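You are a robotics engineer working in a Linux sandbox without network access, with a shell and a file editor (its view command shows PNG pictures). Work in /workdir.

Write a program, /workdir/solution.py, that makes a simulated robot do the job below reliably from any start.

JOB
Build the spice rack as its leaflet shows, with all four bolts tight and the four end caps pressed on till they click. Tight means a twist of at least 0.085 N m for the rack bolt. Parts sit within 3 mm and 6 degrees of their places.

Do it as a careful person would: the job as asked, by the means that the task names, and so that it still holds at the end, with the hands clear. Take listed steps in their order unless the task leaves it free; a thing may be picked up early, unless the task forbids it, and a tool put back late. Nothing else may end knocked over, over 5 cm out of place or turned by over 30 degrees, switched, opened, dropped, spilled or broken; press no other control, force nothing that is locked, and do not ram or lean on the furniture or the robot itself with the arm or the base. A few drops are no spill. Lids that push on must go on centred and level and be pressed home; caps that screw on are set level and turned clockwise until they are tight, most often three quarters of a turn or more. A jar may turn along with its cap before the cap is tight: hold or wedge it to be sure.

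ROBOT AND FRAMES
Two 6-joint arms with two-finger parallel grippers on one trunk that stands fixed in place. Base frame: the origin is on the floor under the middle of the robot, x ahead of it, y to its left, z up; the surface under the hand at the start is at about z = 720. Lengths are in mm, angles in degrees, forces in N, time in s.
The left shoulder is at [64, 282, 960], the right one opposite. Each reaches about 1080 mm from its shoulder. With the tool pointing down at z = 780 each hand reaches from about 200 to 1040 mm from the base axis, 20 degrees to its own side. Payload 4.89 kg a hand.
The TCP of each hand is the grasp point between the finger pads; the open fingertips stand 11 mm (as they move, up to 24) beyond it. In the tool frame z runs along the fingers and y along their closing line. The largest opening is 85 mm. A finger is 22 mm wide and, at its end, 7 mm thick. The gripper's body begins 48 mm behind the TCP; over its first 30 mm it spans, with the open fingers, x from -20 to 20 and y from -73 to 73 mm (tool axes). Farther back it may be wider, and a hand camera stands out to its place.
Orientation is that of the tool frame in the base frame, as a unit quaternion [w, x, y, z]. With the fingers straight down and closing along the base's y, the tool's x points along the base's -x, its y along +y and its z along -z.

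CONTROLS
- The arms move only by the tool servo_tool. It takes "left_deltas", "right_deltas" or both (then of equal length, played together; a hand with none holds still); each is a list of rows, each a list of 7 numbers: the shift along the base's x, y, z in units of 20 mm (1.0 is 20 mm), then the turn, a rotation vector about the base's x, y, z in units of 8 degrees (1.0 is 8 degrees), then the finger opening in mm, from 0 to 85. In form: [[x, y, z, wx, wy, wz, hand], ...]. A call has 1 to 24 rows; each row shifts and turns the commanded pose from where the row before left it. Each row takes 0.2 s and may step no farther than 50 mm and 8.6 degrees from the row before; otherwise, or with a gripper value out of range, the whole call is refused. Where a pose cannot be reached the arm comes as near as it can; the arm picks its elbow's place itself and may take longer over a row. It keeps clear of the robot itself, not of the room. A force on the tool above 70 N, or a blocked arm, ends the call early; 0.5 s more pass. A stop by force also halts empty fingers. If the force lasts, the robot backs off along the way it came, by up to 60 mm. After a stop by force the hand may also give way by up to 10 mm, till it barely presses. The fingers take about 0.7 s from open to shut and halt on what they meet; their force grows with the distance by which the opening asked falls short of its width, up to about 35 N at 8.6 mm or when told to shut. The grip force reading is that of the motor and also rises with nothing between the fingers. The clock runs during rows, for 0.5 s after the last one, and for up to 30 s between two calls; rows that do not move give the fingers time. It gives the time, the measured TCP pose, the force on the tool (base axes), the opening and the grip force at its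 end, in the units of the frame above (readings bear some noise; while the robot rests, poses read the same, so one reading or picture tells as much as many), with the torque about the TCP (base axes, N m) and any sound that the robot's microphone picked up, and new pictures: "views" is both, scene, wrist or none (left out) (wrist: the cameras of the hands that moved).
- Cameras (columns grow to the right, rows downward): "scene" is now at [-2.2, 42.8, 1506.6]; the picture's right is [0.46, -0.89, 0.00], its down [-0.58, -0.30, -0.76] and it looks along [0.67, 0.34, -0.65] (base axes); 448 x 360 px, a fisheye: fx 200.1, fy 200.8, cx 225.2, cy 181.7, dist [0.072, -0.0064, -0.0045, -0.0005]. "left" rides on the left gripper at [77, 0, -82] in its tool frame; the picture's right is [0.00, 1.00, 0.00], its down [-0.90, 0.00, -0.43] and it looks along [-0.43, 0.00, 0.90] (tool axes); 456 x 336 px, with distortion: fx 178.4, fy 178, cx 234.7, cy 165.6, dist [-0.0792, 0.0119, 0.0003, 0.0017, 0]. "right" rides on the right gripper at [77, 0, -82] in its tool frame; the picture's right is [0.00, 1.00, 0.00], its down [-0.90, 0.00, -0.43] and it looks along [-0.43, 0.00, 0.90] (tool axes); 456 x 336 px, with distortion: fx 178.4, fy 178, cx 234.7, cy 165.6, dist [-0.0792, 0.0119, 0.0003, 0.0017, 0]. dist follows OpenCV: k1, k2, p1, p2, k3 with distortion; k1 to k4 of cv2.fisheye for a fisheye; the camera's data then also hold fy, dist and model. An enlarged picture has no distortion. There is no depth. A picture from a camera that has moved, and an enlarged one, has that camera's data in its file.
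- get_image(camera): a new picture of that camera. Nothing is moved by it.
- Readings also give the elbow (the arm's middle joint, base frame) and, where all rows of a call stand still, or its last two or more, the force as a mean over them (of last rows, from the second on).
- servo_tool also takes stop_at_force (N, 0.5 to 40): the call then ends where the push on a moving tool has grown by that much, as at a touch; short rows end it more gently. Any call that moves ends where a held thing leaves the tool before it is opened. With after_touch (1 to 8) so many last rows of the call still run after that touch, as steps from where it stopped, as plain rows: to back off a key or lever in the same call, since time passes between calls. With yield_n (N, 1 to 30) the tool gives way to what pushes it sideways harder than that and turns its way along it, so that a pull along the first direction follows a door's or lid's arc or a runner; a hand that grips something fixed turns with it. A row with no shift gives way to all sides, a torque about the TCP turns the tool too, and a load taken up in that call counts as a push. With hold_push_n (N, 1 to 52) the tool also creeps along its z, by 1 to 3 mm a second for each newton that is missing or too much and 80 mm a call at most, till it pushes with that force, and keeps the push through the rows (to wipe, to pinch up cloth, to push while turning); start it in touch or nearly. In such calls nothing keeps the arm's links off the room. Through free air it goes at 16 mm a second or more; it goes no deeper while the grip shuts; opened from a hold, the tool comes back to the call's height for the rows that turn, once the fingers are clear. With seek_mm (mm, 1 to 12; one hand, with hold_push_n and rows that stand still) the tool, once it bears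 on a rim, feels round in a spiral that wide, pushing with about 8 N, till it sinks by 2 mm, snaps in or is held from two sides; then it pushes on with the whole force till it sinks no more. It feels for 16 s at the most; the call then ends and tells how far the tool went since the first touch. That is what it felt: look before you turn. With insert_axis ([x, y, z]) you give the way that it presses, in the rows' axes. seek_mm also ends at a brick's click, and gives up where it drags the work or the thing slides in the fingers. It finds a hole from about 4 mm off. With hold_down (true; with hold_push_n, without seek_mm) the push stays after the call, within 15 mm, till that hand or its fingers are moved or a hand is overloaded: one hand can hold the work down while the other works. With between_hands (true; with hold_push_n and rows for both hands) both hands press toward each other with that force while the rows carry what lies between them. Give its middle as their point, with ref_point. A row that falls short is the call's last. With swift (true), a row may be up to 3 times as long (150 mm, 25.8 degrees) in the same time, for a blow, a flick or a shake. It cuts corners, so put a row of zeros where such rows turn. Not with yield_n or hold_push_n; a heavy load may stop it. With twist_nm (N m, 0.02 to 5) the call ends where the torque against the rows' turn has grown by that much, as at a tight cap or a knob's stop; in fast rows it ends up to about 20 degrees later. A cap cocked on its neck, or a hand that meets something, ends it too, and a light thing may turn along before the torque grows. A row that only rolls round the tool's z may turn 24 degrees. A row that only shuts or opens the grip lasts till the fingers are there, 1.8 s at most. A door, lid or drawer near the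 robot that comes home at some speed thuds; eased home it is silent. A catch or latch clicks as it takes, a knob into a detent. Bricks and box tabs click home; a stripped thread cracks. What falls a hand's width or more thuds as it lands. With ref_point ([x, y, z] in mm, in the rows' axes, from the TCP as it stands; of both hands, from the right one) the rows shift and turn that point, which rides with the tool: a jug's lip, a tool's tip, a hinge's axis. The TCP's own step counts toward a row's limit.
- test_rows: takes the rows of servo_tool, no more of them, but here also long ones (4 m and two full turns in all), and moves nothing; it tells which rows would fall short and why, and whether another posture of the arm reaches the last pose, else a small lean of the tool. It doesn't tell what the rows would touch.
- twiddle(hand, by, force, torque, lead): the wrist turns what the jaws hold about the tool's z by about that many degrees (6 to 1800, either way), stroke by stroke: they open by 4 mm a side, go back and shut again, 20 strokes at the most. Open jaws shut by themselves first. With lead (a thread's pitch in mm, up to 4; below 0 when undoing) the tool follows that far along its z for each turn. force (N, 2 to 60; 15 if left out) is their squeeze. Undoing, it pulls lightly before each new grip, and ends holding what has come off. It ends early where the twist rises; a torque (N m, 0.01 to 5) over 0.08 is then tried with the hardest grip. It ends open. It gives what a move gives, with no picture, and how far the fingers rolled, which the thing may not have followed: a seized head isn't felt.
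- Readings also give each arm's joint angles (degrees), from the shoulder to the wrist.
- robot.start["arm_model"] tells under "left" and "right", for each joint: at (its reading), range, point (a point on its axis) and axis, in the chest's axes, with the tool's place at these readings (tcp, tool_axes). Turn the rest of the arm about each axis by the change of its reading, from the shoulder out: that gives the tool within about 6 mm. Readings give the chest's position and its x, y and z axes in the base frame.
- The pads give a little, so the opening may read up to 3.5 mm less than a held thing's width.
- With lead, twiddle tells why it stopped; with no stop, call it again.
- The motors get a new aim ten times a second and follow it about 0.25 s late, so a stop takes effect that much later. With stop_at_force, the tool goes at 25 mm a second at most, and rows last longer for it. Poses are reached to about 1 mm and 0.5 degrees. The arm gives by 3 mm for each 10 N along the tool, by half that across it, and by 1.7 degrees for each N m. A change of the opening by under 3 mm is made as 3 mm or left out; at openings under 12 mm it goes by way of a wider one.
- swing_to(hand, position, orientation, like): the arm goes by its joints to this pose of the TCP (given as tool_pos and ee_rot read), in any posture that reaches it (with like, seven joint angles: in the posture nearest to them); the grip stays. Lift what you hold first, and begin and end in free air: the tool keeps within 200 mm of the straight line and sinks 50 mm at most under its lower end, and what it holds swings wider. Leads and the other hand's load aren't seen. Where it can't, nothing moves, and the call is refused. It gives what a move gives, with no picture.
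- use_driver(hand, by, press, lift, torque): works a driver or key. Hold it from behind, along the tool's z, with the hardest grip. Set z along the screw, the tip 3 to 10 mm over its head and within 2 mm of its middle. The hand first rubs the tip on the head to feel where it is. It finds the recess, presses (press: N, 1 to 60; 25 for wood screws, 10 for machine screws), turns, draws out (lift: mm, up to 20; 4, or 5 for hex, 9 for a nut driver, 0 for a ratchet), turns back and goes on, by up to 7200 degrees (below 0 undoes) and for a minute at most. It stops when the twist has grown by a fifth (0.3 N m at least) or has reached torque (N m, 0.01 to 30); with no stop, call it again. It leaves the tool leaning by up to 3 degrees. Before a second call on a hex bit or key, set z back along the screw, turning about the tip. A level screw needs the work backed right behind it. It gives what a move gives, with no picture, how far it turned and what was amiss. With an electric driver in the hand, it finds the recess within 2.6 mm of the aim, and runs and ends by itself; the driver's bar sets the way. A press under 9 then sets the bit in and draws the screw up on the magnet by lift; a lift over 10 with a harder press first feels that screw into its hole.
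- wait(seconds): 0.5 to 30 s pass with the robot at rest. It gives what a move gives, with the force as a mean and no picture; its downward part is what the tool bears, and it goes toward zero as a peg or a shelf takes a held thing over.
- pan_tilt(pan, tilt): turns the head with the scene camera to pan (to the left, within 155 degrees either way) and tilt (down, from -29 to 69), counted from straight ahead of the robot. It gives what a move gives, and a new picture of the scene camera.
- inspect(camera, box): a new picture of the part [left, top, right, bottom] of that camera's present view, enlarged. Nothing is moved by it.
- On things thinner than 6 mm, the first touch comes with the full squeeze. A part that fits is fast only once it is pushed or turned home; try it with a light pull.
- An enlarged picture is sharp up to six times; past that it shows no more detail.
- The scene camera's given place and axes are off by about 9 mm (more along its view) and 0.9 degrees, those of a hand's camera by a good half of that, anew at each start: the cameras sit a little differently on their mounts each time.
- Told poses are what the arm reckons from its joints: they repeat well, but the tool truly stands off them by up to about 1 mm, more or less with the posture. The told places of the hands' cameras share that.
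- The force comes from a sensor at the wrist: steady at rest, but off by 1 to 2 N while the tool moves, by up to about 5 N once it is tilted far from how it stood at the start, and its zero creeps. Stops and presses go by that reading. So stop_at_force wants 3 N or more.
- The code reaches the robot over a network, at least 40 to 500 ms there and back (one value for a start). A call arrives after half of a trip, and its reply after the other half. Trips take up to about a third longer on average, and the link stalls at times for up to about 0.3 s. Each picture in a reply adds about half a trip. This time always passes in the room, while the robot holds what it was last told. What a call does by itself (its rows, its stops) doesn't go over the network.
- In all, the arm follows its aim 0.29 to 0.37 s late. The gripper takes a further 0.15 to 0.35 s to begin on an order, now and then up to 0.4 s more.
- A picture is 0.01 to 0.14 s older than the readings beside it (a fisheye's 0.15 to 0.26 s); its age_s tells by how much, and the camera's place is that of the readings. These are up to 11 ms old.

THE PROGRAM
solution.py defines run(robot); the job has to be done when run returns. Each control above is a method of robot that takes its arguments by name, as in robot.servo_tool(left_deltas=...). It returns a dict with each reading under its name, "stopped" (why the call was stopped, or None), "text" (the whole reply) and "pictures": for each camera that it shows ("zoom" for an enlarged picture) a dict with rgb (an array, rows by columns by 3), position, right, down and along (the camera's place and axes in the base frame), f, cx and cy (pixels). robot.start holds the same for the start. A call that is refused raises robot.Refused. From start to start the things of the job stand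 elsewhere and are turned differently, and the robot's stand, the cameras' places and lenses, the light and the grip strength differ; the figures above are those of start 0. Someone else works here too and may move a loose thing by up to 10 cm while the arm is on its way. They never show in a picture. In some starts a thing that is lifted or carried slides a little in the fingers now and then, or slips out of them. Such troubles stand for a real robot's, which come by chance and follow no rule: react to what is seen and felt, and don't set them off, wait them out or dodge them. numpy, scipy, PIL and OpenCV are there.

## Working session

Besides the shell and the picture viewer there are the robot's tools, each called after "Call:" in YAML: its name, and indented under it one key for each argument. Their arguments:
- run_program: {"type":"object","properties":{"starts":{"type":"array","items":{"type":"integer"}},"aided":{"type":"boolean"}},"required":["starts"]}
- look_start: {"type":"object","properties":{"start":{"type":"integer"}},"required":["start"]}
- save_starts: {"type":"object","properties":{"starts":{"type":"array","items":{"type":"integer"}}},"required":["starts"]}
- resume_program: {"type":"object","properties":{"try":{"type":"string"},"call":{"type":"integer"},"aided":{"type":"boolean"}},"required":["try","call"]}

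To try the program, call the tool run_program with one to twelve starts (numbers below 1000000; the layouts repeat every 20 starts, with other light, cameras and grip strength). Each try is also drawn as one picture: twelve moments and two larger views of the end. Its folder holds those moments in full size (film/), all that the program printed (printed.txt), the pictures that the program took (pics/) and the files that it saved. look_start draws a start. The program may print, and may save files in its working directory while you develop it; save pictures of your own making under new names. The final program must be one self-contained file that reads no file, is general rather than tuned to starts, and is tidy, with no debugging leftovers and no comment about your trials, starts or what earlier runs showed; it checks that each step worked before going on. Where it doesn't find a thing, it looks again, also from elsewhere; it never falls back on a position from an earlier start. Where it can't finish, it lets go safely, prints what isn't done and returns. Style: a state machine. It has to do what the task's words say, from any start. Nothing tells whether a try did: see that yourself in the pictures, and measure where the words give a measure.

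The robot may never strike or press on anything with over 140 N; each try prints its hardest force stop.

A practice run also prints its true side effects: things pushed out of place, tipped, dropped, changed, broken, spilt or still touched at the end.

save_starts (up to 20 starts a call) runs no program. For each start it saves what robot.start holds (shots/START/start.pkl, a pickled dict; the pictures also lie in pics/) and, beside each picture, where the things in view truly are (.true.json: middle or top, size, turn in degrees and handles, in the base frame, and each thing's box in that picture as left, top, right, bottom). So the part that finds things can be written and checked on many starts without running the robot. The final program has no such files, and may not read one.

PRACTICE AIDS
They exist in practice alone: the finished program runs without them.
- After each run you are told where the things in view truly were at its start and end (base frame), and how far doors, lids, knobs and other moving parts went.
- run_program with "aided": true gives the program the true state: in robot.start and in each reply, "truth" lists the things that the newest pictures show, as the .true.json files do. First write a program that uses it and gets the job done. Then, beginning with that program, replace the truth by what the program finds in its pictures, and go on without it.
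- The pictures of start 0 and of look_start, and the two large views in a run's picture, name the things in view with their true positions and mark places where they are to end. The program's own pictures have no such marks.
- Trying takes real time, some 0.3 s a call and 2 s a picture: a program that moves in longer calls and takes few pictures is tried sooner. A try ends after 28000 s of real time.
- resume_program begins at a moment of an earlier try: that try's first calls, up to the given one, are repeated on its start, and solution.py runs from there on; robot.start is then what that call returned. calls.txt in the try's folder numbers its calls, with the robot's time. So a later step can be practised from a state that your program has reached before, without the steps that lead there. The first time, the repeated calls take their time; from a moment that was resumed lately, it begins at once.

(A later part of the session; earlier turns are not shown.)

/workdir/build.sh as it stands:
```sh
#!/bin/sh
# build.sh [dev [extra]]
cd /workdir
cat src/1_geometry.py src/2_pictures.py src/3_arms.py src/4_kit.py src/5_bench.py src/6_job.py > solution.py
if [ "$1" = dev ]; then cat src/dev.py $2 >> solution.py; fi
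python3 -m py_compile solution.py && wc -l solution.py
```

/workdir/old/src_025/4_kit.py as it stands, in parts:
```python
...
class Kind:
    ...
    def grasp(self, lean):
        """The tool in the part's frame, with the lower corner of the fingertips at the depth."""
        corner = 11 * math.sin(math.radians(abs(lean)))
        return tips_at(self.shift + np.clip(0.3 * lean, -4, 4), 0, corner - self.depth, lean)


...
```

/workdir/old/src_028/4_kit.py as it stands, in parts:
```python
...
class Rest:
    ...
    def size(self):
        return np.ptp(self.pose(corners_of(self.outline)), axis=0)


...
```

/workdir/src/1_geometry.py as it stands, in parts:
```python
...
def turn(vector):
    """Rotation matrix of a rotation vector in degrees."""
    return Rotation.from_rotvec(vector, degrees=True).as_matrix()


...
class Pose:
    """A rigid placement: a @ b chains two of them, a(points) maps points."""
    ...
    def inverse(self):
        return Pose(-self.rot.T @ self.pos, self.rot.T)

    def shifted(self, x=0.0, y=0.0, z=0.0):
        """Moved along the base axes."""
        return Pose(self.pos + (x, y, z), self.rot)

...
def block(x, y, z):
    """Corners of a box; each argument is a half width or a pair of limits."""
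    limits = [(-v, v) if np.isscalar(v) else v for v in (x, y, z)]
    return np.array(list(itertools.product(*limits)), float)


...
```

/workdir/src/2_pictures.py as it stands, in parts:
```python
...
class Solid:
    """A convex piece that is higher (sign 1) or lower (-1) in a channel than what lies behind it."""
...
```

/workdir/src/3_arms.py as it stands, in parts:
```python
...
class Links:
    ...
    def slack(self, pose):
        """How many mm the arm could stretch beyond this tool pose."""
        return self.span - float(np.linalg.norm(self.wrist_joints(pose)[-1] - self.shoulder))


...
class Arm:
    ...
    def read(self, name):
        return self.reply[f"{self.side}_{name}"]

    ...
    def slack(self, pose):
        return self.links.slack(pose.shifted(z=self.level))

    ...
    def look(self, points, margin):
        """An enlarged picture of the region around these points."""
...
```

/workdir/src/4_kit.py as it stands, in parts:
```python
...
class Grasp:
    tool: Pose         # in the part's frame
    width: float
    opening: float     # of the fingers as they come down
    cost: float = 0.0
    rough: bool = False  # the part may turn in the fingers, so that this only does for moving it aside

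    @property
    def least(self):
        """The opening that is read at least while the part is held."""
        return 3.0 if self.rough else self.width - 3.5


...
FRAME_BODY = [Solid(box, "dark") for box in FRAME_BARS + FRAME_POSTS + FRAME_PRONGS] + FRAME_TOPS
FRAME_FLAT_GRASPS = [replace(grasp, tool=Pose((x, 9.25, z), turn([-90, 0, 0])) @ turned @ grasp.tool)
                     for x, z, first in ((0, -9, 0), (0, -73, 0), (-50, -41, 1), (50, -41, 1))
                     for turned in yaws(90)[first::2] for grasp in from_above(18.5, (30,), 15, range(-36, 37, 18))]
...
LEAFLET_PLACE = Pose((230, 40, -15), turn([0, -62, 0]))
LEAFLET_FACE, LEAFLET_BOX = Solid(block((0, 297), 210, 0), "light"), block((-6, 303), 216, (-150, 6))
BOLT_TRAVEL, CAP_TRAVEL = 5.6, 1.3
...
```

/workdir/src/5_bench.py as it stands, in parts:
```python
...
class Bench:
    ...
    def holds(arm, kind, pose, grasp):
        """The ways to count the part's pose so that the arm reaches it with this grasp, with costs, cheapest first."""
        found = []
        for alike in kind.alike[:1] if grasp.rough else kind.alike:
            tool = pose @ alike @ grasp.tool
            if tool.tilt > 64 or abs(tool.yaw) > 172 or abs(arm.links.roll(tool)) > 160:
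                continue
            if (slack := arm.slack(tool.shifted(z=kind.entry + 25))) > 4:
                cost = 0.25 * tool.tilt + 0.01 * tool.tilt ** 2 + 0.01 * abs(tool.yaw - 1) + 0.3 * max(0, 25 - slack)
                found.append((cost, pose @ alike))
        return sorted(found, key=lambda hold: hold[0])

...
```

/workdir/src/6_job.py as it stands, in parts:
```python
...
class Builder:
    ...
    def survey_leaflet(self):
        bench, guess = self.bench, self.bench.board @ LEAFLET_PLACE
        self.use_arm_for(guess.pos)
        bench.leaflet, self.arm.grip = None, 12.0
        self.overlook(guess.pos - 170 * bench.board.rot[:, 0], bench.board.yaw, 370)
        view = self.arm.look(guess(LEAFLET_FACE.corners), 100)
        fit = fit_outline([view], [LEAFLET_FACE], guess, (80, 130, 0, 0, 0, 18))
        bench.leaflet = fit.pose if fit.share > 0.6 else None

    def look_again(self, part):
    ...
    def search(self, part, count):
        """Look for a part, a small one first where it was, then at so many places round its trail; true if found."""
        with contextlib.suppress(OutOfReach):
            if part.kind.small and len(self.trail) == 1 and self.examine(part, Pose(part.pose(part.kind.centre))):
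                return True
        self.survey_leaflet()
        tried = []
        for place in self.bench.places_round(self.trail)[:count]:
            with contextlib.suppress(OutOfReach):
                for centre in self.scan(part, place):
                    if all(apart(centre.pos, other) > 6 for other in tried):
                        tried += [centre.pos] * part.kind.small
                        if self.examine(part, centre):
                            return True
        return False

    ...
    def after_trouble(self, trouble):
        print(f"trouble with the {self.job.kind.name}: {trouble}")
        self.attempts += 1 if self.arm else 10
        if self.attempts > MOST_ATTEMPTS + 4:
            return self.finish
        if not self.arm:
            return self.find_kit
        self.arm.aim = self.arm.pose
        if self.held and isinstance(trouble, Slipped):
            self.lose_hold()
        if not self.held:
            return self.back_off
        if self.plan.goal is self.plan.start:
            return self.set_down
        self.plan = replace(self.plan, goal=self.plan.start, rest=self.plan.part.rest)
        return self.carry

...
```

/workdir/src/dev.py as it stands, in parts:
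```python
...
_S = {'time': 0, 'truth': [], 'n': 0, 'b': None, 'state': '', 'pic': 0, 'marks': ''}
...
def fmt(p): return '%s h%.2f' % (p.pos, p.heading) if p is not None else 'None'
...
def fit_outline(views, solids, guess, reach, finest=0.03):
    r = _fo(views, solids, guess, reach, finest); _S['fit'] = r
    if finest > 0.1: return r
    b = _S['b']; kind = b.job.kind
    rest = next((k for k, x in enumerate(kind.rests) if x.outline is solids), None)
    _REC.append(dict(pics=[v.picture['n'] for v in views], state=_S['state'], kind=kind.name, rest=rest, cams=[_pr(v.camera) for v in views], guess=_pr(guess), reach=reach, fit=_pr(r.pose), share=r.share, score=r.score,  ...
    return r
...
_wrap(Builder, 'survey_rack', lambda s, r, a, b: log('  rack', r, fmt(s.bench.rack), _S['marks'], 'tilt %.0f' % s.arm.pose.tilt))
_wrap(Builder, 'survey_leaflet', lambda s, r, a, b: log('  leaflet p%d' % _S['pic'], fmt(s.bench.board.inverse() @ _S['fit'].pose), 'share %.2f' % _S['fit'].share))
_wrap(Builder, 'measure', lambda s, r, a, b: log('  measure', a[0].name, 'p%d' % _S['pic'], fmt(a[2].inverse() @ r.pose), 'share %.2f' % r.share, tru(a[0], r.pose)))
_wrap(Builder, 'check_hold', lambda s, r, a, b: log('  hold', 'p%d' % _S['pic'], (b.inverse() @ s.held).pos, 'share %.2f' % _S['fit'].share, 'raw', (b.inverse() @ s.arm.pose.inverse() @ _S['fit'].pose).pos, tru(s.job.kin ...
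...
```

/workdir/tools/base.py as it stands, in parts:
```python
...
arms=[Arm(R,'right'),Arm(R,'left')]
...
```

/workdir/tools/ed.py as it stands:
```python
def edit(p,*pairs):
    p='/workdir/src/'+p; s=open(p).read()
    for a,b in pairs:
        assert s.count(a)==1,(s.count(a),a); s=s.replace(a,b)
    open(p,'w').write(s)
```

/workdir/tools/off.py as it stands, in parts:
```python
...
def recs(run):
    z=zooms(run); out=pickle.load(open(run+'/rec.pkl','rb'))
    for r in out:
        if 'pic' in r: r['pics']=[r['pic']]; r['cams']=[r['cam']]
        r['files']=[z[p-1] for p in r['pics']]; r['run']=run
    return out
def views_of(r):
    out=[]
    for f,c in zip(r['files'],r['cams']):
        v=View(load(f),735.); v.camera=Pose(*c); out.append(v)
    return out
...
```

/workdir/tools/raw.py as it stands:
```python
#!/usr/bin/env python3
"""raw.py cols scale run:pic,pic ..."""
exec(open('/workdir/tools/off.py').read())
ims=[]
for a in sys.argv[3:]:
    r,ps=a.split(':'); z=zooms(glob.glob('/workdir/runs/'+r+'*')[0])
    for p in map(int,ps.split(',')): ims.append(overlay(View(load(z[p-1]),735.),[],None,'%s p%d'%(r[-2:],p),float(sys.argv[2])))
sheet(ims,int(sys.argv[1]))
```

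```bash
cd /workdir && ./build.sh && for s in 10 6 13; do echo "=== $s"; sed -n '/DROP/,$p' runs/042_start$s/log.txt | grep -v "settled\|find_missing\|measure.*share 1.00\|rack True\|  at \[\|JOB\|examine.*False" | cut -c1-170 | head -50; done; ls runs/042_start10/pics | wc -l
```

```text
1964 solution.py
=== 10
 197 #100 DROP side frame row 1 of 22 [732.06 379.81 261.58]
 200 #101 TROUBLE in carry dropped on purpose
 206 #106   leaflet p30 [223.55  60.02 -15.  ] h4.13 share 0.62
 217 #114     locate p34 4 views at [732. 380.  30.] -> [731. 379.  81.] cpu 23
 242 #120     locate p37 3 views at [731. 379.  81.] -> [732. 380.  83.] cpu 39
 242 #120     identify 3 views [732.4 379.8 121.7] [ -0.  -0. 180.] rest 1 1.74/0.90 T-d [-0.3  0.   0.3] yaw -90.0 tilt 0
 242 #120   examine p37 True [732.4 379.8 122.1] [ -0.  -0. 180.] rest 1 T-d [-0.3  0.  -0.1] yaw -90.0 tilt 0 cpu 55
 280 #124   plan left o36 c0 y-0 t0 s238 y-0 t0 s114 cpu 55
 294 #130     ['heard: thud']
 294 #130 DROP side frame row 9 of 22 [699.06 155.75 333.  ]
 297 #131 TROUBLE in carry dropped on purpose
 303 #136   leaflet p41 [257.49  68.4  -15.  ] h-1.39 share 0.57
 314 #144     locate p45 4 views at [732. 380.  30.] -> cpu 75
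 355 #152     locate p49 4 views at [688.  82.  30.] -> [808. 125.  69.] cpu 93
 385 #160     locate p53 4 views at [808. 125.  69.] -> [833. 121.  26.] cpu 112
 385 #160     identify 4 views [875.9 118.1  34.1] [76. -2. 88.] rest 2 0.74/0.48 T-d [  0.9   0.2 -18.1] yaw 180.0 tilt 98
 425 #168     locate p57 4 views at [650.  95.  30.] -> [759. 119.  17.] cpu 145
 461 #176     locate p61 4 views at [759. 119.  17.] -> [768. 120.  15.] cpu 160
 461 #176     identify 4 views [810.5 120.3  17.5] [84.  1. 89.] rest 2 0.64/0.30 T-d [67.2 -1.2 -7.1] yaw 180.0 tilt 98
 503 #184     locate p65 4 views at [790. 355.  30.] -> [810. 235. 127.] cpu 193
 544 #192     locate p69 4 views at [810. 235. 127.] -> [825. 212.  61.] cpu 211
 544 #192     identify 4 views [841.4 248.5  54.7] [-129.   78.  -61.] rest 3 0.63/0.15 T-d [ 10.  -89.8 -54.3] yaw 180.0 tilt 98
 584 #200     locate p73 4 views at [650. 355.  30.] -> [769. 279. 190.] cpu 239
 625 #209     locate p77 4 views at [769. 279. 190.] -> cpu 259
 666 #217     locate p81 4 views at [790.  95.  30.] -> [837. 124.  13.] cpu 277
 696 #225     locate p85 4 views at [790. 485.  30.] -> cpu 294
 733 #233     locate p89 4 views at [650. -35.  30.] -> [556.  13.  58.] cpu 316
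 773 #241     locate p93 4 views at [556.  13.  58.] -> cpu 333
 815 #249   plan left o36 c0 y-0 t0 s227 y-0 t0 s114 cpu 333
 830 #257   hold p97 [-0.09 -0.    0.  ] share 0.72 raw [-0.09  0.    0.  ] T-d [-0.4  0.2  0. ] yaw -90.0 tilt 0
 842 #263     feel True gap 0.2 o 18.8 F [-0.6, -0.9, -2.5] T [0.13, -0.09, 0.0]
 847 #267   find_lost
 849 #269   leaflet p99 [256.91  69.3  -15.  ] h-1.45 share 0.54
 861 #277     locate p103 4 views at [732. 380.  30.] -> [833. 297. 133.] cpu 357
 897 #285     locate p107 4 views at [833. 297. 133.] -> cpu 380
 938 #293     locate p111 4 views at [790. 355.  30.] -> [832. 265. 176.] cpu 404
 972 #301     locate p115 4 views at [832. 265. 176.] -> [824. 240. 209.] cpu 431
 972 #301     identify 4 views [849.1 248.2 171.2] [-145.    3.  -84.] rest 4 0.65/0.10 T-d [  10.8 -123.9 -199.6] yaw 180.0 tilt 98
1012 #309     locate p119 4 views at [650. 355.  30.] -> [770. 235. 110.] cpu 472
1045 #315     locate p122 3 views at [770. 235. 110.] -> [786. 226. 187.] cpu 492
1045 #315     identify 3 views [822.6 236.7 163. ] [ 165.   50. -172.] rest 3 0.66/0.10 T-d [  42.8 -101.5 -182.8] yaw 180.0 tilt 98
1087 #323     locate p126 4 views at [790. 485.  30.] -> cpu 529
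1119 #331     locate p130 4 views at [650. 485.  30.] -> cpu 547
1153 #339     locate p134 4 views at [790. 225.  30.] -> [839. 131.  11.] cpu 566
1183 #347     locate p138 4 views at [650. 225.  30.] -> [757. 123.  19.] cpu 585
1219 #355     locate p142 4 views at [757. 123.  19.] -> [777. 121.  10.] cpu 605
1219 #355     identify 4 views [809.3 120.5  12.4] [94.  0. 88.] rest 2 0.63/0.22 T-d [68.6 -1.6 -9.2] yaw 180.0 tilt 98
1261 #364     locate p146 4 views at [510. 355.  30.] -> cpu 638
1291 #372     locate p150 4 views at [510. 485.  30.] -> cpu 658
1326 #380     locate p154 4 views at [510. 225.  30.] -> [511. 108.  70.] cpu 676
=== 6
 274 #139 DROP side frame row 6 of 20 [662.09 282.82 333.02]
 277 #140 TROUBLE in carry dropped on purpose
 284 #145   leaflet p43 [226.27  10.15 -15.  ] h10.49 share 0.61
 294 #153     locate p47 4 views at [682. 391.  30.] -> [693. 271.  66.] cpu 42
 327 #161     locate p51 4 views at [693. 271.  66.] -> [685. 246.  78.] cpu 64
 327 #161     identify 4 views [689.1 253.3  32.4] [ 172.   -1. -144.] rest 4 0.57/0.24 T-d [ -1.7 -41.1 -47. ] yaw -172.0 tilt 91
 368 #169     locate p55 4 views at [649. 211.  30.] -> [690. 210.  19.] cpu 100
 405 #175     locate p58 3 views at [690. 210.  19.] -> [692. 210.  19.] cpu 114
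 405 #175     identify 3 views [698.5 166.8  25.9] [91. 16. 10.] rest 2 1.18/0.88 T-d [-0.  -0.1  0.6] yaw -172.0 tilt 91
 405 #175   examine p58 True [698.5 166.8  25.1] [91. 16. 10.] rest 2 T-d [-0.  -0.1  1.3] yaw -172.0 tilt 91 cpu 124
 405 #175   plan left o32 c0 y-80 t48 s81 y-0 t45 s331 rest 1 [729.83 160.25 122.  ] h-90.02 cpu 126
 463 #187     feel True gap -0.2 o 18.9 F [0.3, 1.9, 0.6] T [-0.23, -0.08, -0.25]
 469 #191   leaflet p59 [226.57  10.64 -15.  ] h10.44 share 0.64
 479 #199     locate p63 4 views at [730. 160.  30.] -> [729. 158.  82.] cpu 141
 511 #207     locate p67 4 views at [729. 158.  82.] -> [730. 160.  82.] cpu 156
 511 #207     identify 4 views [728.3 160.1 122.1] [  0.   0. -90.] rest 1 1.77/0.92 T-d [-0.4 -1.2 -0.1] yaw 0.0 tilt 0
 511 #207   examine p67 True [728.3 160.1 122.2] [  0.   0. -90.] rest 1 T-d [-0.4 -1.2 -0.2] yaw 0.0 tilt 0 cpu 174
 546 #211   plan left o36 c0 y90 t0 s195 y-0 t0 s215 cpu 174
 559 #217     ['heard: thud']
 559 #217 DROP side frame row 2 of 21 [728.42 159.24 296.96]
 561 #218 TROUBLE in carry dropped on purpose
 566 #221   leaflet p70 [286.23  31.81 -15.  ] h3.76 share 0.52
 575 #229     locate p74 4 views at [728. 160.  30.] -> [796. 160.  11.] cpu 190
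 603 #237     locate p78 4 views at [740.  65.  30.] -> [796. 161.  16.] cpu 206
 643 #245     locate p82 4 views at [600. 195.  30.] -> [507. 132.  86.] cpu 226
 682 #253     locate p86 4 views at [507. 132.  86.] -> cpu 242
 710 #261     locate p90 4 views at [600.  65.  30.] -> [716. 173.  13.] cpu 261
 746 #267     locate p93 3 views at [716. 173.  13.] -> [741. 151.  59.] cpu 281
 746 #267     identify 3 views [751.9 183.1  54.7] [-90.  69.  -4.] rest 3 0.63/0.17 T-d [ 45.8  21.8 -49.7] yaw -180.0 tilt 97
 789 #275     locate p97 4 views at [740. 325.  30.] -> [766. 207.  67.] cpu 305
 822 #283     locate p101 4 views at [766. 207.  67.] -> [791. 193.  52.] cpu 322
 822 #283     identify 4 views [833.9 203.3  66.1] [ 76.  39. 101.] rest 2 0.71/0.35 T-d [ -0.2 -26.1 -53. ] yaw -180.0 tilt 97
 863 #291     locate p105 4 views at [600. 325.  30.] -> [507. 208.  72.] cpu 369
 902 #299     locate p109 4 views at [507. 208.  72.] -> cpu 394
 939 #308     locate p113 4 views at [740. -65.  30.] -> [760.  55. 102.] cpu 418
 975 #316     locate p117 4 views at [760.  55. 102.] -> [777.  80.  97.] cpu 440
 975 #316     identify 4 views [751.2 110.2  70.7] [ 137.   58. -103.] rest 3 0.67/0.33 T-d [ 21.6  84.5 -82.1] yaw -180.0 tilt 97
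1014 #324     locate p121 4 views at [600. -65.  30.] -> [481.  55.  59.] cpu 476
1049 #332     locate p125 4 views at [481.  55.  59.] -> [457.  52. 110.] cpu 500
1049 #332     identify 4 views [408.7  59.1  96.7] [173.  81. -15.] rest 3 0.57/0.22 T-d [345.3 109.8 -98.5] yaw -180.0 tilt 97
1094 #340   plan left o36 c0 y0 t0 s286 y0 t0 s215 cpu 514
1106 #346   hold p129 [-0.08  0.   -0.  ] share 0.64 raw [-0.08  0.   -0.  ] T-d [ 0.4 -0.1 -0.8] yaw -90.0 tilt 0
1116 #351     feel True gap 0.2 o 18.9 F [0.4, -0.1, -1.1] T [0.02, 0.02, -0.04]
1121 #355   find_lost
1123 #357   leaflet p131 [286.35  33.17 -15.  ] h3.16 share 0.55
1133 #365     locate p135 4 views at [728. 160.  30.] -> [793. 164.  12.] cpu 534
1167 #373     locate p139 4 views at [740.  65.  30.] -> [799. 162.   7.] cpu 552
1201 #381     locate p143 4 views at [600. 195.  30.] -> [507. 142.  80.] cpu 574
1235 #389     locate p147 4 views at [507. 142.  80.] -> [483. 161. 102.] cpu 593
1235 #389     identify 4 views [465.  142.1 103.2] [ 77.  56. -57.] rest 3 0.59/0.13 T-d [ 114.8 -175.8   -9.8] yaw -90.0 tilt 0
=== 13
 193 #103 DROP side frame row 4 of 19 [871.87 302.19 333.84]
 195 #104 TROUBLE in carry dropped on purpose
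 201 #109   leaflet p30 [227.11 -24.53 -15.  ] h5.98 share 0.61
 211 #117     locate p34 4 views at [882. 340.  30.] -> [882. 341.  81.] cpu 22
 236 #125     locate p38 4 views at [882. 341.  81.] -> [881. 338.  83.] cpu 36
 236 #125     identify 4 views [881.9 340.1 122.1] [   0.    0. -180.] rest 1 1.67/0.87 T-d [ 0.   0.1 -0.1] yaw -90.0 tilt 0
 236 #125   examine p38 True [881.9 340.1 122.1] [   0.    0. -180.] rest 1 T-d [ 0.   0.1 -0.1] yaw -90.0 tilt 0 cpu 57
 275 #129   plan left o36 c0 y0 t3 s102 y0 t3 s36 cpu 57
 289 #135     ['heard: thud']
 289 #135 DROP side frame row 7 of 19 [842.26 189.21 333.68]
 291 #136 TROUBLE in carry dropped on purpose
 297 #141   leaflet p42 [ 259.84 -102.35  -15.  ] h-4.06 share 0.30
 308 #149     locate p46 4 views at [882. 340.  30.] -> [1001.  254.   51.] cpu 78
 340 #151     locate p47 1 views at [1001.  254.   51.] -> cpu 78
 350 #159     locate p51 4 views at [822. 112.  30.] -> [712. 103.  95.] cpu 97
 383 #168     locate p55 4 views at [712. 103.  95.] -> cpu 118
 423 #176     locate p59 4 views at [800. 145.  30.] -> [709.  82.  56.] cpu 138
 464 #184     locate p63 4 views at [709.  82.  56.] -> cpu 155
 493 #192     locate p67 4 views at [940. 405.  30.] -> [994. 285.  40.] cpu 174
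 526 #196     locate p69 2 views at [994. 285.  40.] -> [978. 260.  79.] cpu 188
 526 #196     identify 2 views [977.  251.8  38.4] [-172.   -3. -160.] rest 4 0.76/0.41 T-d [ 33.2 -31.3 -25.9] yaw -91.0 tilt 97
 565 #204     locate p73 4 views at [940. 275.  30.] -> [1002.  221.   57.] cpu 212
 593 #206     locate p74 1 views at [1002.  221.   57.] -> cpu 212
 603 #214     locate p78 4 views at [800.  15.  30.] -> cpu 230
 644 #222     locate p82 4 views at [800. 405.  30.] -> cpu 248
 684 #230     locate p86 4 views at [800. 275.  30.] -> [687. 156.  55.] cpu 267
 717 #238     locate p90 4 views at [687. 156.  55.] -> cpu 286
 754 #246   plan left o36 c0 y0 t3 s106 y0 t3 s36 cpu 286
 772 #256   hold p94 [ 0.57 -0.    0.  ] share 0.46 raw [ 0.57 -0.    0.  ] T-d [-0.5  0.5  0.3] yaw -90.0 tilt 0
 782 #261     feel True gap 0.1 o 18.7 F [-0.1, 0.1, -0.6] T [-0.02, 0.02, 0.02]
 786 #265   find_lost
 788 #267   leaflet p96 [265.38 -13.35 -15.  ] h-3.32 share 0.54
 798 #275     locate p100 4 views at [882. 340.  30.] -> [1001.  229.   59.] cpu 309
 830 #277     locate p101 1 views at [1001.  229.   59.] -> cpu 309
 840 #285     locate p105 4 views at [940. 405.  30.] -> [993. 285.  45.] cpu 326
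 862 #289     locate p107 2 views at [993. 285.  45.] -> [974. 264.  84.] cpu 342
 862 #289     identify 2 views [975.3 259.   43.2] [-170.    1. -150.] rest 4 0.77/0.44 T-d [ 38.9 -38.3 -30.5] yaw -91.0 tilt 97
 902 #297     locate p111 4 views at [940. 275.  30.] -> [1006.  210.   13.] cpu 374
 934 #299     locate p112 1 views at [1006.  210.   13.] -> cpu 374
 944 #307     locate p116 4 views at [800. 405.  30.] -> cpu 394
 975 #315     locate p120 4 views at [800. 275.  30.] -> [713. 157.  93.] cpu 415
1005 #323     locate p124 4 views at [713. 157.  93.] -> cpu 440
1046 #331     locate p128 4 views at [941. 535.  30.] -> cpu 458
1088 #340     locate p132 4 views at [940. 145.  30.] -> [1002.  218.   58.] cpu 478
1111 #342     locate p133 1 views at [1002.  218.   58.] -> cpu 478
1122 #350     locate p137 4 views at [801. 535.  30.] -> cpu 501
1163 #358     locate p141 4 views at [800. 145.  30.] -> [710.  76.  84.] cpu 526
1196 #366     locate p145 4 views at [710.  76.  84.] -> cpu 547
1231 #374     locate p149 4 views at [660. 405.  30.] -> cpu 566
1265 #382     locate p153 4 views at [660. 275.  30.] -> cpu 588
468
```

```bash
cd /workdir && python3 tools/raw.py 4 0.7 042_start10:30,41 042_start6:43,70 042_start13:30,42,96 042_start18:30; grep -h leaflet runs/042_start{18,7,1}/log.txt | cut -c1-100 | head -40
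```

```text
 268 #111   leaflet p30 [184.92  20.06 -15.  ] h4.59 share 0.65
 407 #146   leaflet p40 [185.12  19.94 -15.  ] h4.70 share 0.65
 528 #182   leaflet p52 [185.24  19.13 -15.  ] h4.90 share 0.61
 619 #200   leaflet p61 [185.08  19.55 -15.  ] h4.78 share 0.61
 750 #233   leaflet p70 [184.62  20.27 -15.  ] h4.69 share 0.64
 872 #267   leaflet p79 [184.88  19.63 -15.  ] h4.86 share 0.65
1002 #298   leaflet p88 [225.06  26.83 -15.  ] h2.01 share 0.59
1121 #324   leaflet p96 [226.02  26.98 -15.  ] h2.00 share 0.62
1253 #355   leaflet p105 [265.69  35.79 -15.  ] h-3.88 share 0.57
1356 #381   leaflet p115 [265.41  35.45 -15.  ] h-3.38 share 0.57
1518 #429   leaflet p127 [265.07  35.21 -15.  ] h-3.36 share 0.55
1649 #458   leaflet p136 [265.77  35.98 -15.  ] h-3.77 share 0.56
1761 #489   leaflet p147 [265.13  34.85 -15.  ] h-3.13 share 0.56
1862 #519   leaflet p158 [266.    35.11 -15.  ] h-3.60 share 0.56
 222 #112   leaflet p30 [209.15 101.12 -15.  ] h-5.48 share 0.61
 290 #128   leaflet p38 [208.97 101.87 -15.  ] h-5.66 share 0.62
 491 #172   leaflet p53 [208.45 101.96 -15.  ] h-5.76 share 0.62
 595 #201   leaflet p64 [208.78 102.22 -15.  ] h-5.72 share 0.62
 733 #249   leaflet p79 [208.92 101.05 -15.  ] h-5.48 share 0.61
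 828 #278   leaflet p89 [208.98 101.53 -15.  ] h-5.54 share 0.62
 950 #311   leaflet p98 [208.79 101.25 -15.  ] h-5.41 share 0.62
1053 #340   leaflet p109 [209.2  100.88 -15.  ] h-5.38 share 0.60
 240 #118   leaflet p30 [181.81 118.66 -15.  ] h-3.26 share 0.56
 354 #147   leaflet p41 [181.54 118.92 -15.  ] h-3.36 share 0.57
 569 #215   leaflet p64 [181.54 117.74 -15.  ] h-3.19 share 0.58
 671 #243   leaflet p72 [181.48 118.55 -15.  ] h-3.33 share 0.59
 764 #271   leaflet p82 [181.78 118.26 -15.  ] h-3.10 share 0.55
```

View /tmp/m.png

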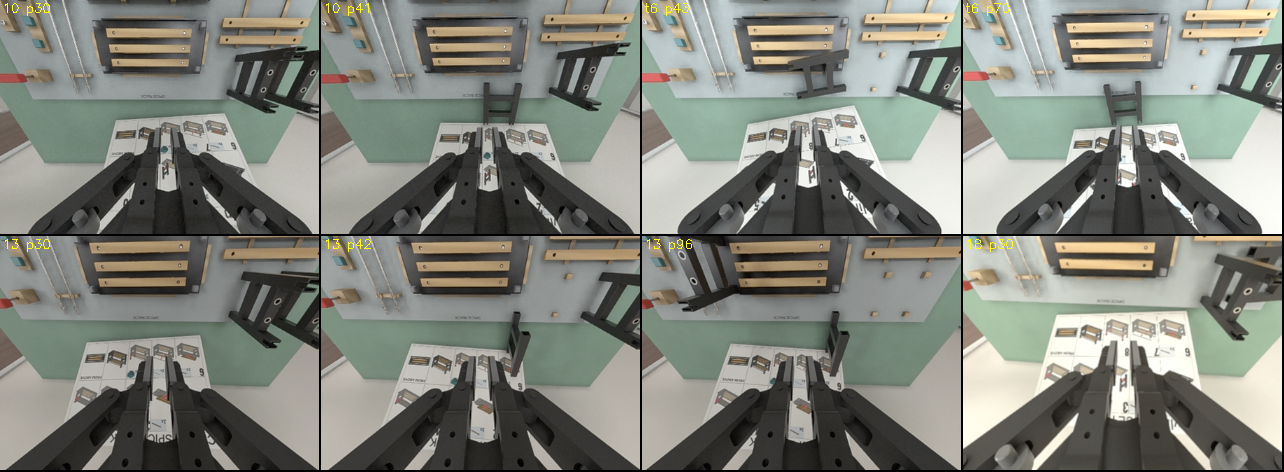

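```bash
cd /workdir && cat > /tmp/lf5.py <<'EOF'
exec(open('/workdir/tools/off.py').read())
for s in (10,6,13,18,7,1):
    run='/workdir/runs/042_start%d'%s
    R=[r for r in recs(run) if not r.get('locate') and np.size(r['reach'])==6 and r['reach'][0]==80]
    for r in R[::max(1,len(R)//3)]:
        g0=Pose(*r['guess']); board=g0@LEAFLET_PLACE.inverse(); out=[]
        for h in (70,100,140):
            F=Solid(block((0,h),210,0),'light')
            g=fit_outline(views_of(r),[F],g0,(80,130,0,0,0,18)); q=board.inverse()@g.pose
            out.append('%s %5.1f %.2f/%.2f'%(q.pos[:2].round(),q.yaw,g.score,g.share))
        print(s,r['pics'],*out,sep=' | ')
EOF
python3 /tmp/lf5.py; sed -n '/did not get to/,$p' runs/042_start7/log.txt | head -6 | cut -c1-200;  grep -B8 -m1 "did not get to" runs/042_start7/log.txt | cut -c1-200
```

```text
10 | [30] | [223.  59.]   4.9 1.39/0.80 | [223.  61.]   4.1 1.52/0.76 | [223.  61.]   4.1 1.62/0.86
10 | [41] | [256.  70.]  -1.9 1.37/0.79 | [256.  69.]  -1.3 1.54/0.78 | [257.  69.]  -1.3 1.54/0.78
10 | [99] | [257.  69.]  -1.3 1.29/0.77 | [256.  69.]  -1.3 1.47/0.78 | [257.  69.]  -1.4 1.50/0.78
10 | [187] | [256.  71.]  -2.0 1.33/0.79 | [256.  68.]  -1.1 1.47/0.77 | [257.  70.]  -1.7 1.52/0.79
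6 | [21] | [225.  12.]  10.1 1.37/0.79 | [226.  10.]  10.9 1.42/0.76 | [226.  11.]  10.8 1.52/0.87
6 | [43] | [225.  12.]  10.1 1.43/0.79 | [226.  11.]  10.6 1.47/0.76 | [227.  11.]  10.7 1.58/0.84
6 | [59] | [225.  12.]  10.2 1.39/0.79 | [226.  11.]  10.6 1.44/0.77 | [226.  10.]  10.9 1.55/0.85
6 | [70] | [285.  34.]   2.9 1.42/0.77 | [286.  33.]   3.4 1.57/0.81 | [286.  32.]   3.5 1.53/0.79
6 | [131] | [285.  34.]   2.9 1.38/0.79 | [286.  34.]   3.1 1.50/0.79 | [286.  33.]   3.5 1.50/0.77
13 | [30] | [227. -23.]   4.7 1.39/0.79 | [227. -24.]   5.4 1.49/0.77 | [227. -25.]   5.7 1.57/0.85
13 | [42] | [289. -53.]   5.4 0.99/0.53 | [286. -54.]   5.8 0.94/0.51 | [265. -13.]  -3.4 1.39/0.75
13 | [96] | [265. -66.]  13.8 0.96/0.60 | [289. -52.]   4.5 0.93/0.51 | [288. -52.]   4.1 0.89/0.52
18 | [30] | [184.  21.]   4.2 1.41/0.81 | [184.  20.]   4.5 1.50/0.77 | [185.  20.]   4.6 1.53/0.81
18 | [70] | [184.  21.]   4.0 1.36/0.79 | [184.  20.]   4.4 1.47/0.75 | [185.  20.]   4.6 1.49/0.81
18 | [105] | [264.  37.]  -4.2 1.36/0.81 | [264.  35.]  -3.5 1.39/0.75 | [265.  35.]  -3.1 1.39/0.76
18 | [147] | [264.  37.]  -4.2 1.39/0.79 | [265.  36.]  -3.6 1.44/0.76 | [265.  35.]  -3.1 1.43/0.78
7 | [30] | [209. 100.]  -4.7 1.37/0.83 | [208. 101.]  -5.2 1.45/0.77 | [208. 100.]  -5.0 1.56/0.85
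7 | [53] | [209. 100.]  -4.6 1.34/0.83 | [208. 101.]  -5.2 1.43/0.76 | [208. 101.]  -5.1 1.55/0.84
7 | [79] | [209. 100.]  -4.6 1.36/0.84 | [208. 101.]  -5.2 1.44/0.77 | [208. 100.]  -5.0 1.55/0.85
7 | [98] | [209. 100.]  -4.5 1.40/0.82 | [208. 101.]  -5.2 1.49/0.77 | [208. 101.]  -5.1 1.62/0.86
1 | [30] | [182. 117.]  -2.4 1.57/0.83 | [182. 118.]  -2.9 1.65/0.77 | [182. 118.]  -2.9 1.75/0.89
1 | [41] | [182. 117.]  -2.4 1.53/0.85 | [181. 118.]  -2.9 1.62/0.79 | [182. 117.]  -2.8 1.72/0.89
1 | [64] | [182. 117.]  -2.4 1.53/0.82 | [182. 117.]  -2.7 1.64/0.76 | [182. 117.]  -2.8 1.74/0.89
1 | [72] | [182. 117.]  -2.3 1.51/0.82 | [181. 118.]  -2.7 1.60/0.77 | [182. 117.]  -2.6 1.73/0.87
1 | [82] | [182. 116.]  -2.2 1.51/0.80 | [182. 118.]  -2.9 1.61/0.76 | [182. 118.]  -2.9 1.73/0.86
1137 #358 TROUBLE in pick the left arm did not get to [445. 316.  57.]
1140 #360 JOB fit side frame [  0. 135. 130.] attempt 14
1140 #360   plan left o32 c0 y-8 t53 s661 y-135 t45 s230 rest 1 [699.88 160.05 122.  ] h134.99 cpu 465
1147 #362 TROUBLE in pick the left arm did not get to [445. 316.  57.]
1149 #363 JOB fit side frame [  0. 135. 130.] attempt 16
1149 #363   plan left o32 c0 y-8 t53 s661 y-135 t45 s230 rest 1 [699.88 160.05 122.  ] h134.99 cpu 467
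1050 #338   find_missing
1053 #340   leaflet p109 [209.2  100.88 -15.  ] h-5.38 share 0.60
1065 #348     locate p113 4 views at [670. 250.  30.] -> [550. 252.  72.] cpu 428
1103 #356     locate p117 4 views at [550. 252.  72.] -> [525. 257.  23.] cpu 447
1103 #356     identify 4 views [475.4 262.3  20.3] [ 98.   1. -98.] rest 2 1.00/0.73 T-d [ 0.5 -0.2  0.9] yaw 0.0 tilt 98
1103 #356   examine p117 True [475.4 262.3  20.3] [ 98.   1. -98.] rest 2 T-d [ 0.5 -0.2  0.9] yaw 0.0 tilt 98 cpu 459
1103 #356 JOB fit side frame [  0. 135. 130.] attempt 12
1103 #356   plan left o32 c0 y-8 t53 s661 y-135 t45 s230 rest 1 [699.88 160.05 122.  ] h134.99 cpu 462
1137 #358 TROUBLE in pick the left arm did not get to [445. 316.  57.]
```

```bash
cd /workdir && grep -h " plan " runs/03[4-8]*/log.txt runs/04[12]*/log.txt | grep -o " t[0-9]* s[0-9]*" | awk '{s=substr($2,2); if (s+0>440) print $2,$1}' | sort | uniq -c | tail -22 | tr '\n' ';'; python3 - <<'EOF'
exec(open('/workdir/tools/ed.py').read())
edit('4_kit.py',('LEAFLET_FACE, LEAFLET_BOX = Solid(block((0, 297), 210, 0), "light")','LEAFLET_FOOT, LEAFLET_BOX = Solid(block((0, 140), 210, 0), "light")'))
edit('6_job.py',
('''        view = self.arm.look(guess(LEAFLET_FACE.corners), 100)
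        fit = fit_outline([view], [LEAFLET_FACE], guess, (80, 130, 0, 0, 0, 18))
        bench.leaflet = fit.pose if fit.share > 0.6 else None
''','''        bench.leaflet = find_leaflet(self.arm.look(guess(LEAFLET_BOX), 100), guess)
'''),
('''        self.survey_leaflet()
''','''            self.survey_leaflet()
'''),
('''        if self.held and isinstance(trouble, Slipped):''','''        if self.plan and isinstance(trouble, OutOfReach):
            self.plan.part.failed.append(self.plan.start @ self.plan.grasp.tool)
        if self.held and isinstance(trouble, Slipped):'''))
s=open('/workdir/src/4_kit.py').read()
s=s.rstrip('\n')+'''


def find_leaflet(view, guess):
    """The leaflet's pose as a hand's camera sees it round the guess, or None."""
    starts = (guess.shifted(x, y) for x in (-40, 40) for y in (-90, 0, 90))
    fits = (fit_outline([view], [LEAFLET_FOOT], start, (45, 50, 0, 0, 0, 18), 0.3) for start in starts)
    best = max(fits, key=lambda fit: fit.score)
    return best.pose if best.share > 0.62 else None


'''
open('/workdir/src/4_kit.py','w').write(s)
s=open('/workdir/src/dev.py').read()
s=s.replace("fmt(s.bench.board.inverse() @ _S['fit'].pose), 'share %.2f' % _S['fit'].share))\n_wrap(Builder, 'measure'","fmt(s.bench.leaflet and s.bench.board.inverse() @ s.bench.leaflet)))\n_wrap(Builder, 'measure'")
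open('/workdir/src/dev.py','w').write(s)
EOF
cat > /tmp/lf5.py <<'EOF'
exec(open('/workdir/tools/off.py').read())
for s in (10,6,13,18,7,1):
    run='/workdir/runs/042_start%d'%s
    R=[r for r in recs(run) if not r.get('locate') and np.size(r['reach'])==6 and r['reach'][0]==80]
    out=[]
    for r in R[::max(1,len(R)//4)]:
        g0=Pose(*r['guess']); board=g0@LEAFLET_PLACE.inverse()
        g=find_leaflet(views_of(r)[0],g0); q=g and board.inverse()@g
        out.append(q and '%s %.0f'%(q.pos[:2].round(),q.yaw))
    print(s,*out,sep=' | ')
EOF
echo; python3 /tmp/lf5.py; tail -c 200 src/4_kit.py | cat -A | tail -4; tail -c 60 src/5_bench.py | cat -A | tail -3
```

```text
      1 s502 t0;      1 s511 t0;      1 s513 t0;      1 s514 t57;      2 s515 t25;      6 s515 t30;      1 s520 t0;      1 s521 t0;      1 s537 t30;      2 s538 t25;      1 s543 t0;      1 s545 t52;      3 s550 t0;      1 s551 t25;      1 s554 t30;      2 s555 t30;      2 s569 t30;      3 s575 t25;      1 s607 t25;      2 s613 t25;      1 s614 t25;     15 s661 t53;
10 | [223.  61.] 4 | [257.  69.] -1 | [257.  69.] -1 | [257.  70.] -2
6 | [226.  11.] 11 | [227.  11.] 11 | [226.  10.] 11 | [286.  32.] 3 | [286.  33.] 3
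13 | [227. -25.] 6 | [266. -13.] -4 | [265. -14.] -3
18 | [185.  20.] 5 | [185.  20.] 4 | [225.  27.] 2 | [265.  36.] -3 | [265.  35.] -3
7 | [208. 101.] -5 | [209. 101.] -5 | [208. 100.] -5 | [209. 101.] -5
1 | [182. 118.] -3 | [182. 118.] -3 | [182. 117.] -3 | [182. 117.] -3 | [182. 117.] -3
    best = max(fits, key=lambda fit: fit.score)$
    return best.pose if best.share > 0.62 else None$
$
$
        return None$
$
$
```

```bash
cd /workdir && for s in 18 1; do echo "=== $s"; sed -n '/DROP/,$p' runs/042_start$s/log.txt | grep -v "settled\|find_missing\|measure.*share 1.00\|rack True\|  at \[\|JOB\|locate\|identify\|leaflet\|heard" | cut -c1-150 | head -46; done
```

```text
=== 18
 257 #105 DROP side frame row 6 of 21 [853.84 214.63 335.09]
 260 #106 TROUBLE in carry dropped on purpose
 329 #127   examine p38 True [863.6 396.8   9.8] [ 102.   -0. -179.] rest 2 T-d [0.8 0.3 0.3] yaw 90.0 tilt 102 cpu 57
 329 #127   plan left o32 c0 y91 t57 s129 y-0 t45 s276 rest 1 [870.13 309.84 122.  ] h-90.08 cpu 59
 397 #140     feel True gap -0.6 o 18.9 F [0.7, -0.2, -0.8] T [0.1, -0.12, -0.02]
 454 #162   examine p48 True [870.3 310.2 122.2] [-0. -0. 90.] rest 1 T-d [ 0.5 -0.3 -0.2] yaw 180.0 tilt 0 cpu 107
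 493 #166   plan left o36 c0 y-90 t15 s102 y-0 t15 s21 cpu 107
 518 #176 DROP side frame row 6 of 21 [846.15 202.26 335.09]
 520 #177 TROUBLE in carry dropped on purpose
 525 #180   measure side frame p51 [7.12 6.46 0.  ] h-0.00 share 0.32 T-d [-6.9  1.7  1. ] yaw -90.0 tilt 6
 584 #198   examine p60 True [882.2 252.8 122.3] [-6.  0.  0.] rest 1 T-d [-0.2 -0.2  0.5] yaw -90.0 tilt 6 cpu 159
 677 #216   examine p69 True [913.2 155.   65.5] [-125.   71. -165.] rest 3 T-d [0.3 0.2 0.6] yaw -129.0 tilt 101 cpu 204
 677 #216   plan left o30 c0 y48 t39 s121 y45 t36 s32 rest 2 [839.71 -30.18  36.25] h44.92 cpu 206
 742 #229     feel True gap 0.3 o 18.9 F [-0.4, -1.2, 0.6] T [0.15, -0.05, -0.03]
 800 #249   examine p78 True [840.2 -29.7  35.8] [91. -0. 45.] rest 2 T-d [-0.6 -0.1 -0.3] yaw -75.0 tilt 90 cpu 258
 800 #249   plan left o30 c0 y45 t1 s91 y-0 t0 s79 rest 2 [809.99 -42.45  36.25] h-0.08 cpu 260
 865 #263     feel True gap 0.4 o 18.9 F [-0.4, -0.1, -0.8] T [0.03, -0.06, 0.01]
 929 #283   examine p87 True [810.  -41.7  36.5] [90.  0.  0.] rest 2 T-d [ 0.1 -0.3 -0.4] yaw -59.0 tilt 90 cpu 318
 929 #283   plan left o30 c0 y-90 t36 s12 y-0 t54 s120 rest 1 [929.81  69.76 122.  ] h89.92 cpu 320
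 995 #294     feel True gap -0.3 o 18.9 F [-0.5, -2.3, -1.5] T [0.12, -0.41, 0.26]
1057 #312   examine p95 True [994.4  80.2   5.9] [96. -1. 93.] rest 2 T-d [ 0.3 -0.7  0.9] yaw 3.0 tilt 96 cpu 373
1057 #312   plan left o30 c0 y3 t12 s35 y-90 t18 s54 rest 2 [809.99 -42.45  36.25] h-0.08 cpu 375
1112 #320     feel True gap 0.5 o 18.9 F [-0.4, -1.1, -0.6] T [0.19, -0.17, 0.04]
1180 #340   examine p104 True [809.9 -41.9  36.3] [90.  0. -0.] rest 2 T-d [-0.1 -0.1 -0.2] yaw -20.0 tilt 90 cpu 427
1180 #340   plan left o30 c0 y-90 t36 s13 y-0 t54 s120 rest 1 [929.81  69.76 122.  ] h89.92 cpu 428
1246 #351     feel True gap -0.5 o 18.9 F [0.4, -1.6, -1.6] T [0.02, -0.28, 0.16]
1299 #369   examine p112 True [1011.7   20.6    5.7] [95.  2. 65.] rest 2 T-d [-0.7 -0.2 -1.1] yaw 0.0 tilt 97 cpu 478
1338 #373   plan left o36 c0 y0 t16 s145 y-0 t15 s21 cpu 479
1349 #377 TROUBLE in pick the fingers did not get hold of the side frame
1399 #395   examine p122 True [882.2 240.  122.2] [ -0.  -0. 180.] rest 1 T-d [-0.1 -0.1 -0.2] yaw -90.0 tilt 0 cpu 528
1439 #399   plan left o36 c0 y-0 t15 s136 y-0 t15 s21 cpu 528
1458 #406   hold p125 [0. 0. 0.] share 0.34 raw [ 0.6 -0.   0. ] T-d [ 0.4  0.4 -0.1] yaw -90.0 tilt 0
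1467 #409     feel True gap 0.1 o 18.9 F [-0.3, 0.3, -1.6] T [0.02, -0.11, -0.02]
1473 #413   plan left o30 c0 y-25 t31 s56 y-135 t36 s49 rest 2 [779.8  -30.29  36.25] h-45.08 cpu 531
1507 #424     feel True gap 0.8 o 18.9 F [0.0, -2.1, 2.4] T [0.06, 0.0, -0.13]
1576 #445   examine p135 True [779.4 -30.3  36.5] [ 90.   0. -45.] rest 2 T-d [-0.3 -0.2 -0.2] yaw -94.0 tilt 90 cpu 577
1576 #445   plan left o32 c0 y-135 t45 s151 y45 t45 s60 rest 1 [899.93 159.8  122.  ] h-45.08 cpu 579
1641 #454     feel True gap -0.3 o 18.9 F [1.5, -0.7, -0.7] T [0.08, 0.05, 0.02]
1697 #474   examine p144 True [898.2 157.9 122.2] [ -0.  -0. 135.] rest 1 T-d [-0.1  0.  -0.2] yaw -135.0 tilt 0 cpu 624
1736 #478   plan left o36 c0 y-45 t0 s35 y-0 t0 s101 cpu 624
1754 #485 DROP side frame row 5 of 15 [845.85 149.47 332.86]
1757 #486 TROUBLE in carry dropped on purpose
1802 #505   examine p155 True [852.  162.8 122.1] [ -0.  -0. 146.] rest 1 T-d [ 0.   0.  -0.1] yaw -124.0 tilt 0 cpu 667
1840 #509   plan left o36 c0 y-34 t0 s80 y-0 t0 s101 cpu 667
1856 #515 DROP side frame row 4 of 14 [843.99 152.79 332.8 ]
1859 #516 TROUBLE in carry dropped on purpose
=== 1
 232 #112 DROP side frame row 5 of 22 [721.34 255.11 332.92]
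 234 #113 TROUBLE in carry dropped on purpose
 292 #132   examine p37 True [729.  300.5 122.1] [-0.  0.  1.] rest 1 T-d [-0.  -0.4 -0.1] yaw -89.0 tilt 0 cpu 55
 331 #136   plan left o36 c0 y1 t0 s232 y-0 t0 s81 cpu 55
 345 #141 DROP side frame row 9 of 21 [694.96  72.94 333.07]
 347 #142 TROUBLE in carry dropped on purpose
 406 #163   examine p49 False [657. 216. 189.] cpu 93
 470 #177   examine p56 True [705.2 107.6 126.2] [0. 4. 0.] rest 1 T-d [ 0.  -0.8 -0.3] yaw -90.0 tilt 5 cpu 136
 508 #181   plan left o36 c0 y0 t1 s188 y-0 t3 s91 cpu 136
 524 #189   hold p59 [-0.26 -0.   -0.  ] share 0.60 raw [-0.26 -0.   -0.  ] T-d [-0.  -0.6 -0.7] yaw -90.0 tilt 1
 537 #195     feel True gap 0.4 o 18.9 F [0.0, 0.9, -2.3] T [-0.12, -0.12, 0.01]
 551 #205   plan left o36 c0 y0 t0 s216 y0 t0 s236 cpu 136
 563 #211 DROP side frame row 5 of 13 [696.4  177.78 333.24]
 566 #212 TROUBLE in carry dropped on purpose
 605 #229   examine p71 True [716.9  62.4  38.5] [79.  6. 10.] rest 2 T-d [0.1 0.2 0.6] yaw -107.0 tilt 79 cpu 170
 605 #229   plan left o32 c0 y-80 t34 s68 y45 t45 s189 rest 1 [749.98 160.19 122.  ] h-44.97 cpu 172
 663 #239     feel True gap 0.3 o 18.9 F [-0.2, 0.4, -1.5] T [0.03, -0.18, -0.09]
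 709 #257   examine p79 True [750.5 160.1 122.1] [ -0.  -0. 135.] rest 1 T-d [-0.7 -0.3 -0.1] yaw 45.0 tilt 0 cpu 215
 746 #261   plan left o36 c0 y-45 t0 s175 y-0 t0 s235 cpu 215
 759 #267 DROP side frame row 3 of 15 [750.53 159.55 334.21]
 761 #268 TROUBLE in carry dropped on purpose
 813 #285   examine p89 True [753.2 161.6 122.1] [  0.  -0. -44.] rest 1 T-d [-0.4 -0.7 -0.1] yaw 46.0 tilt 0 cpu 259
 848 #289   plan left o36 c0 y-44 t0 s173 y0 t0 s236 cpu 259
 863 #296   hold p92 [-0.14 -0.    0.  ] share 0.62 raw [-0.14 -0.    0.  ] T-d [ 0.4 -0.7 -0.1] yaw 90.0 tilt 1
 875 #302     feel True gap 0.1 o 18.9 F [-0.3, 0.1, -2.9] T [-0.02, -0.05, 0.02]
 881 #306   finish
 886 #307 END jobs left 0 cpu 260
```

```bash
cd /workdir && python3 - <<'EOF'
exec(open('/workdir/tools/ed.py').read())
edit('4_kit.py',
('''    rough: bool = False  #''','''    tilt: float = 64.0  # of the tool, up to which the fingers come free again when it rises
    rough: bool = False  #'''),
('''turn([-90, 0, 0])) @ turned @ grasp.tool)
''','''turn([-90, 0, 0])) @ turned @ grasp.tool, tilt=42)
'''))
edit('5_bench.py',
('if tool.tilt > 64 or','if tool.tilt > grasp.tilt or'),
('if (slack := arm.slack(tool.shifted(z=kind.entry + 25))) > 4:','if 4 < (slack := arm.slack(tool.shifted(z=kind.entry + 25))) < 0.75 * arm.links.span:'))
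EOF
python3 - <<'EOF'
exec(open('/workdir/tools/base.py').read())
print(arms[0].links.span)
EOF
N=30 python3 tools/mc.py flat,flat2,side,side2; sed -n '/def search/,/return False/p' src/6_job.py
```

```text
816.9965199476175
flat {'rest1': 17, 'rest2': 13} 59s
flat2 {'rest2': 15, 'rest1': 15} 52s
side
    {'rest1': 24, 'rest3': 4, 'drag': 2}
    56s
    ('drag', (760, 130), [-66.0, 426.0], 0, 220)
    ('drag', (610, -20), [61.0, 535.0], -15, 193)
side2
    {'drag': 6, 'rest1': 17, 'rest3': 6, 'NONE': 1}
    52s
    ('drag', (610, -20), [63.0, 421.0], 0, 178)
    ('drag', (610, 130), [112.0, 439.0], 0, 212)
    ('NONE', (760, 30), [183.0, 436.0], 0, 207)
    ('drag', (760, 130), [69.0, 381.0], 0, 182)
    ('drag', (610, 130), [78.0, 416.0], 0, 202)
    ('drag', (760, 130), [64.0, 401.0], 0, 209)
    ('drag', (610, 130), [-40.0, 455.0], -15, 192)
    def search(self, part, count):
        """Look for a part, a small one first where it was, then at so many places round its trail; true if found."""
        with contextlib.suppress(OutOfReach):
            if part.kind.small and len(self.trail) == 1 and self.examine(part, Pose(part.pose(part.kind.centre))):
                return True
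            self.survey_leaflet()
        tried = []
        for place in self.bench.places_round(self.trail)[:count]:
            with contextlib.suppress(OutOfReach):
                for centre in self.scan(part, place):
                    if all(apart(centre.pos, other) > 6 for other in tried):
                        tried += [centre.pos] * part.kind.small
                        if self.examine(part, centre):
                            return True
        return False
```

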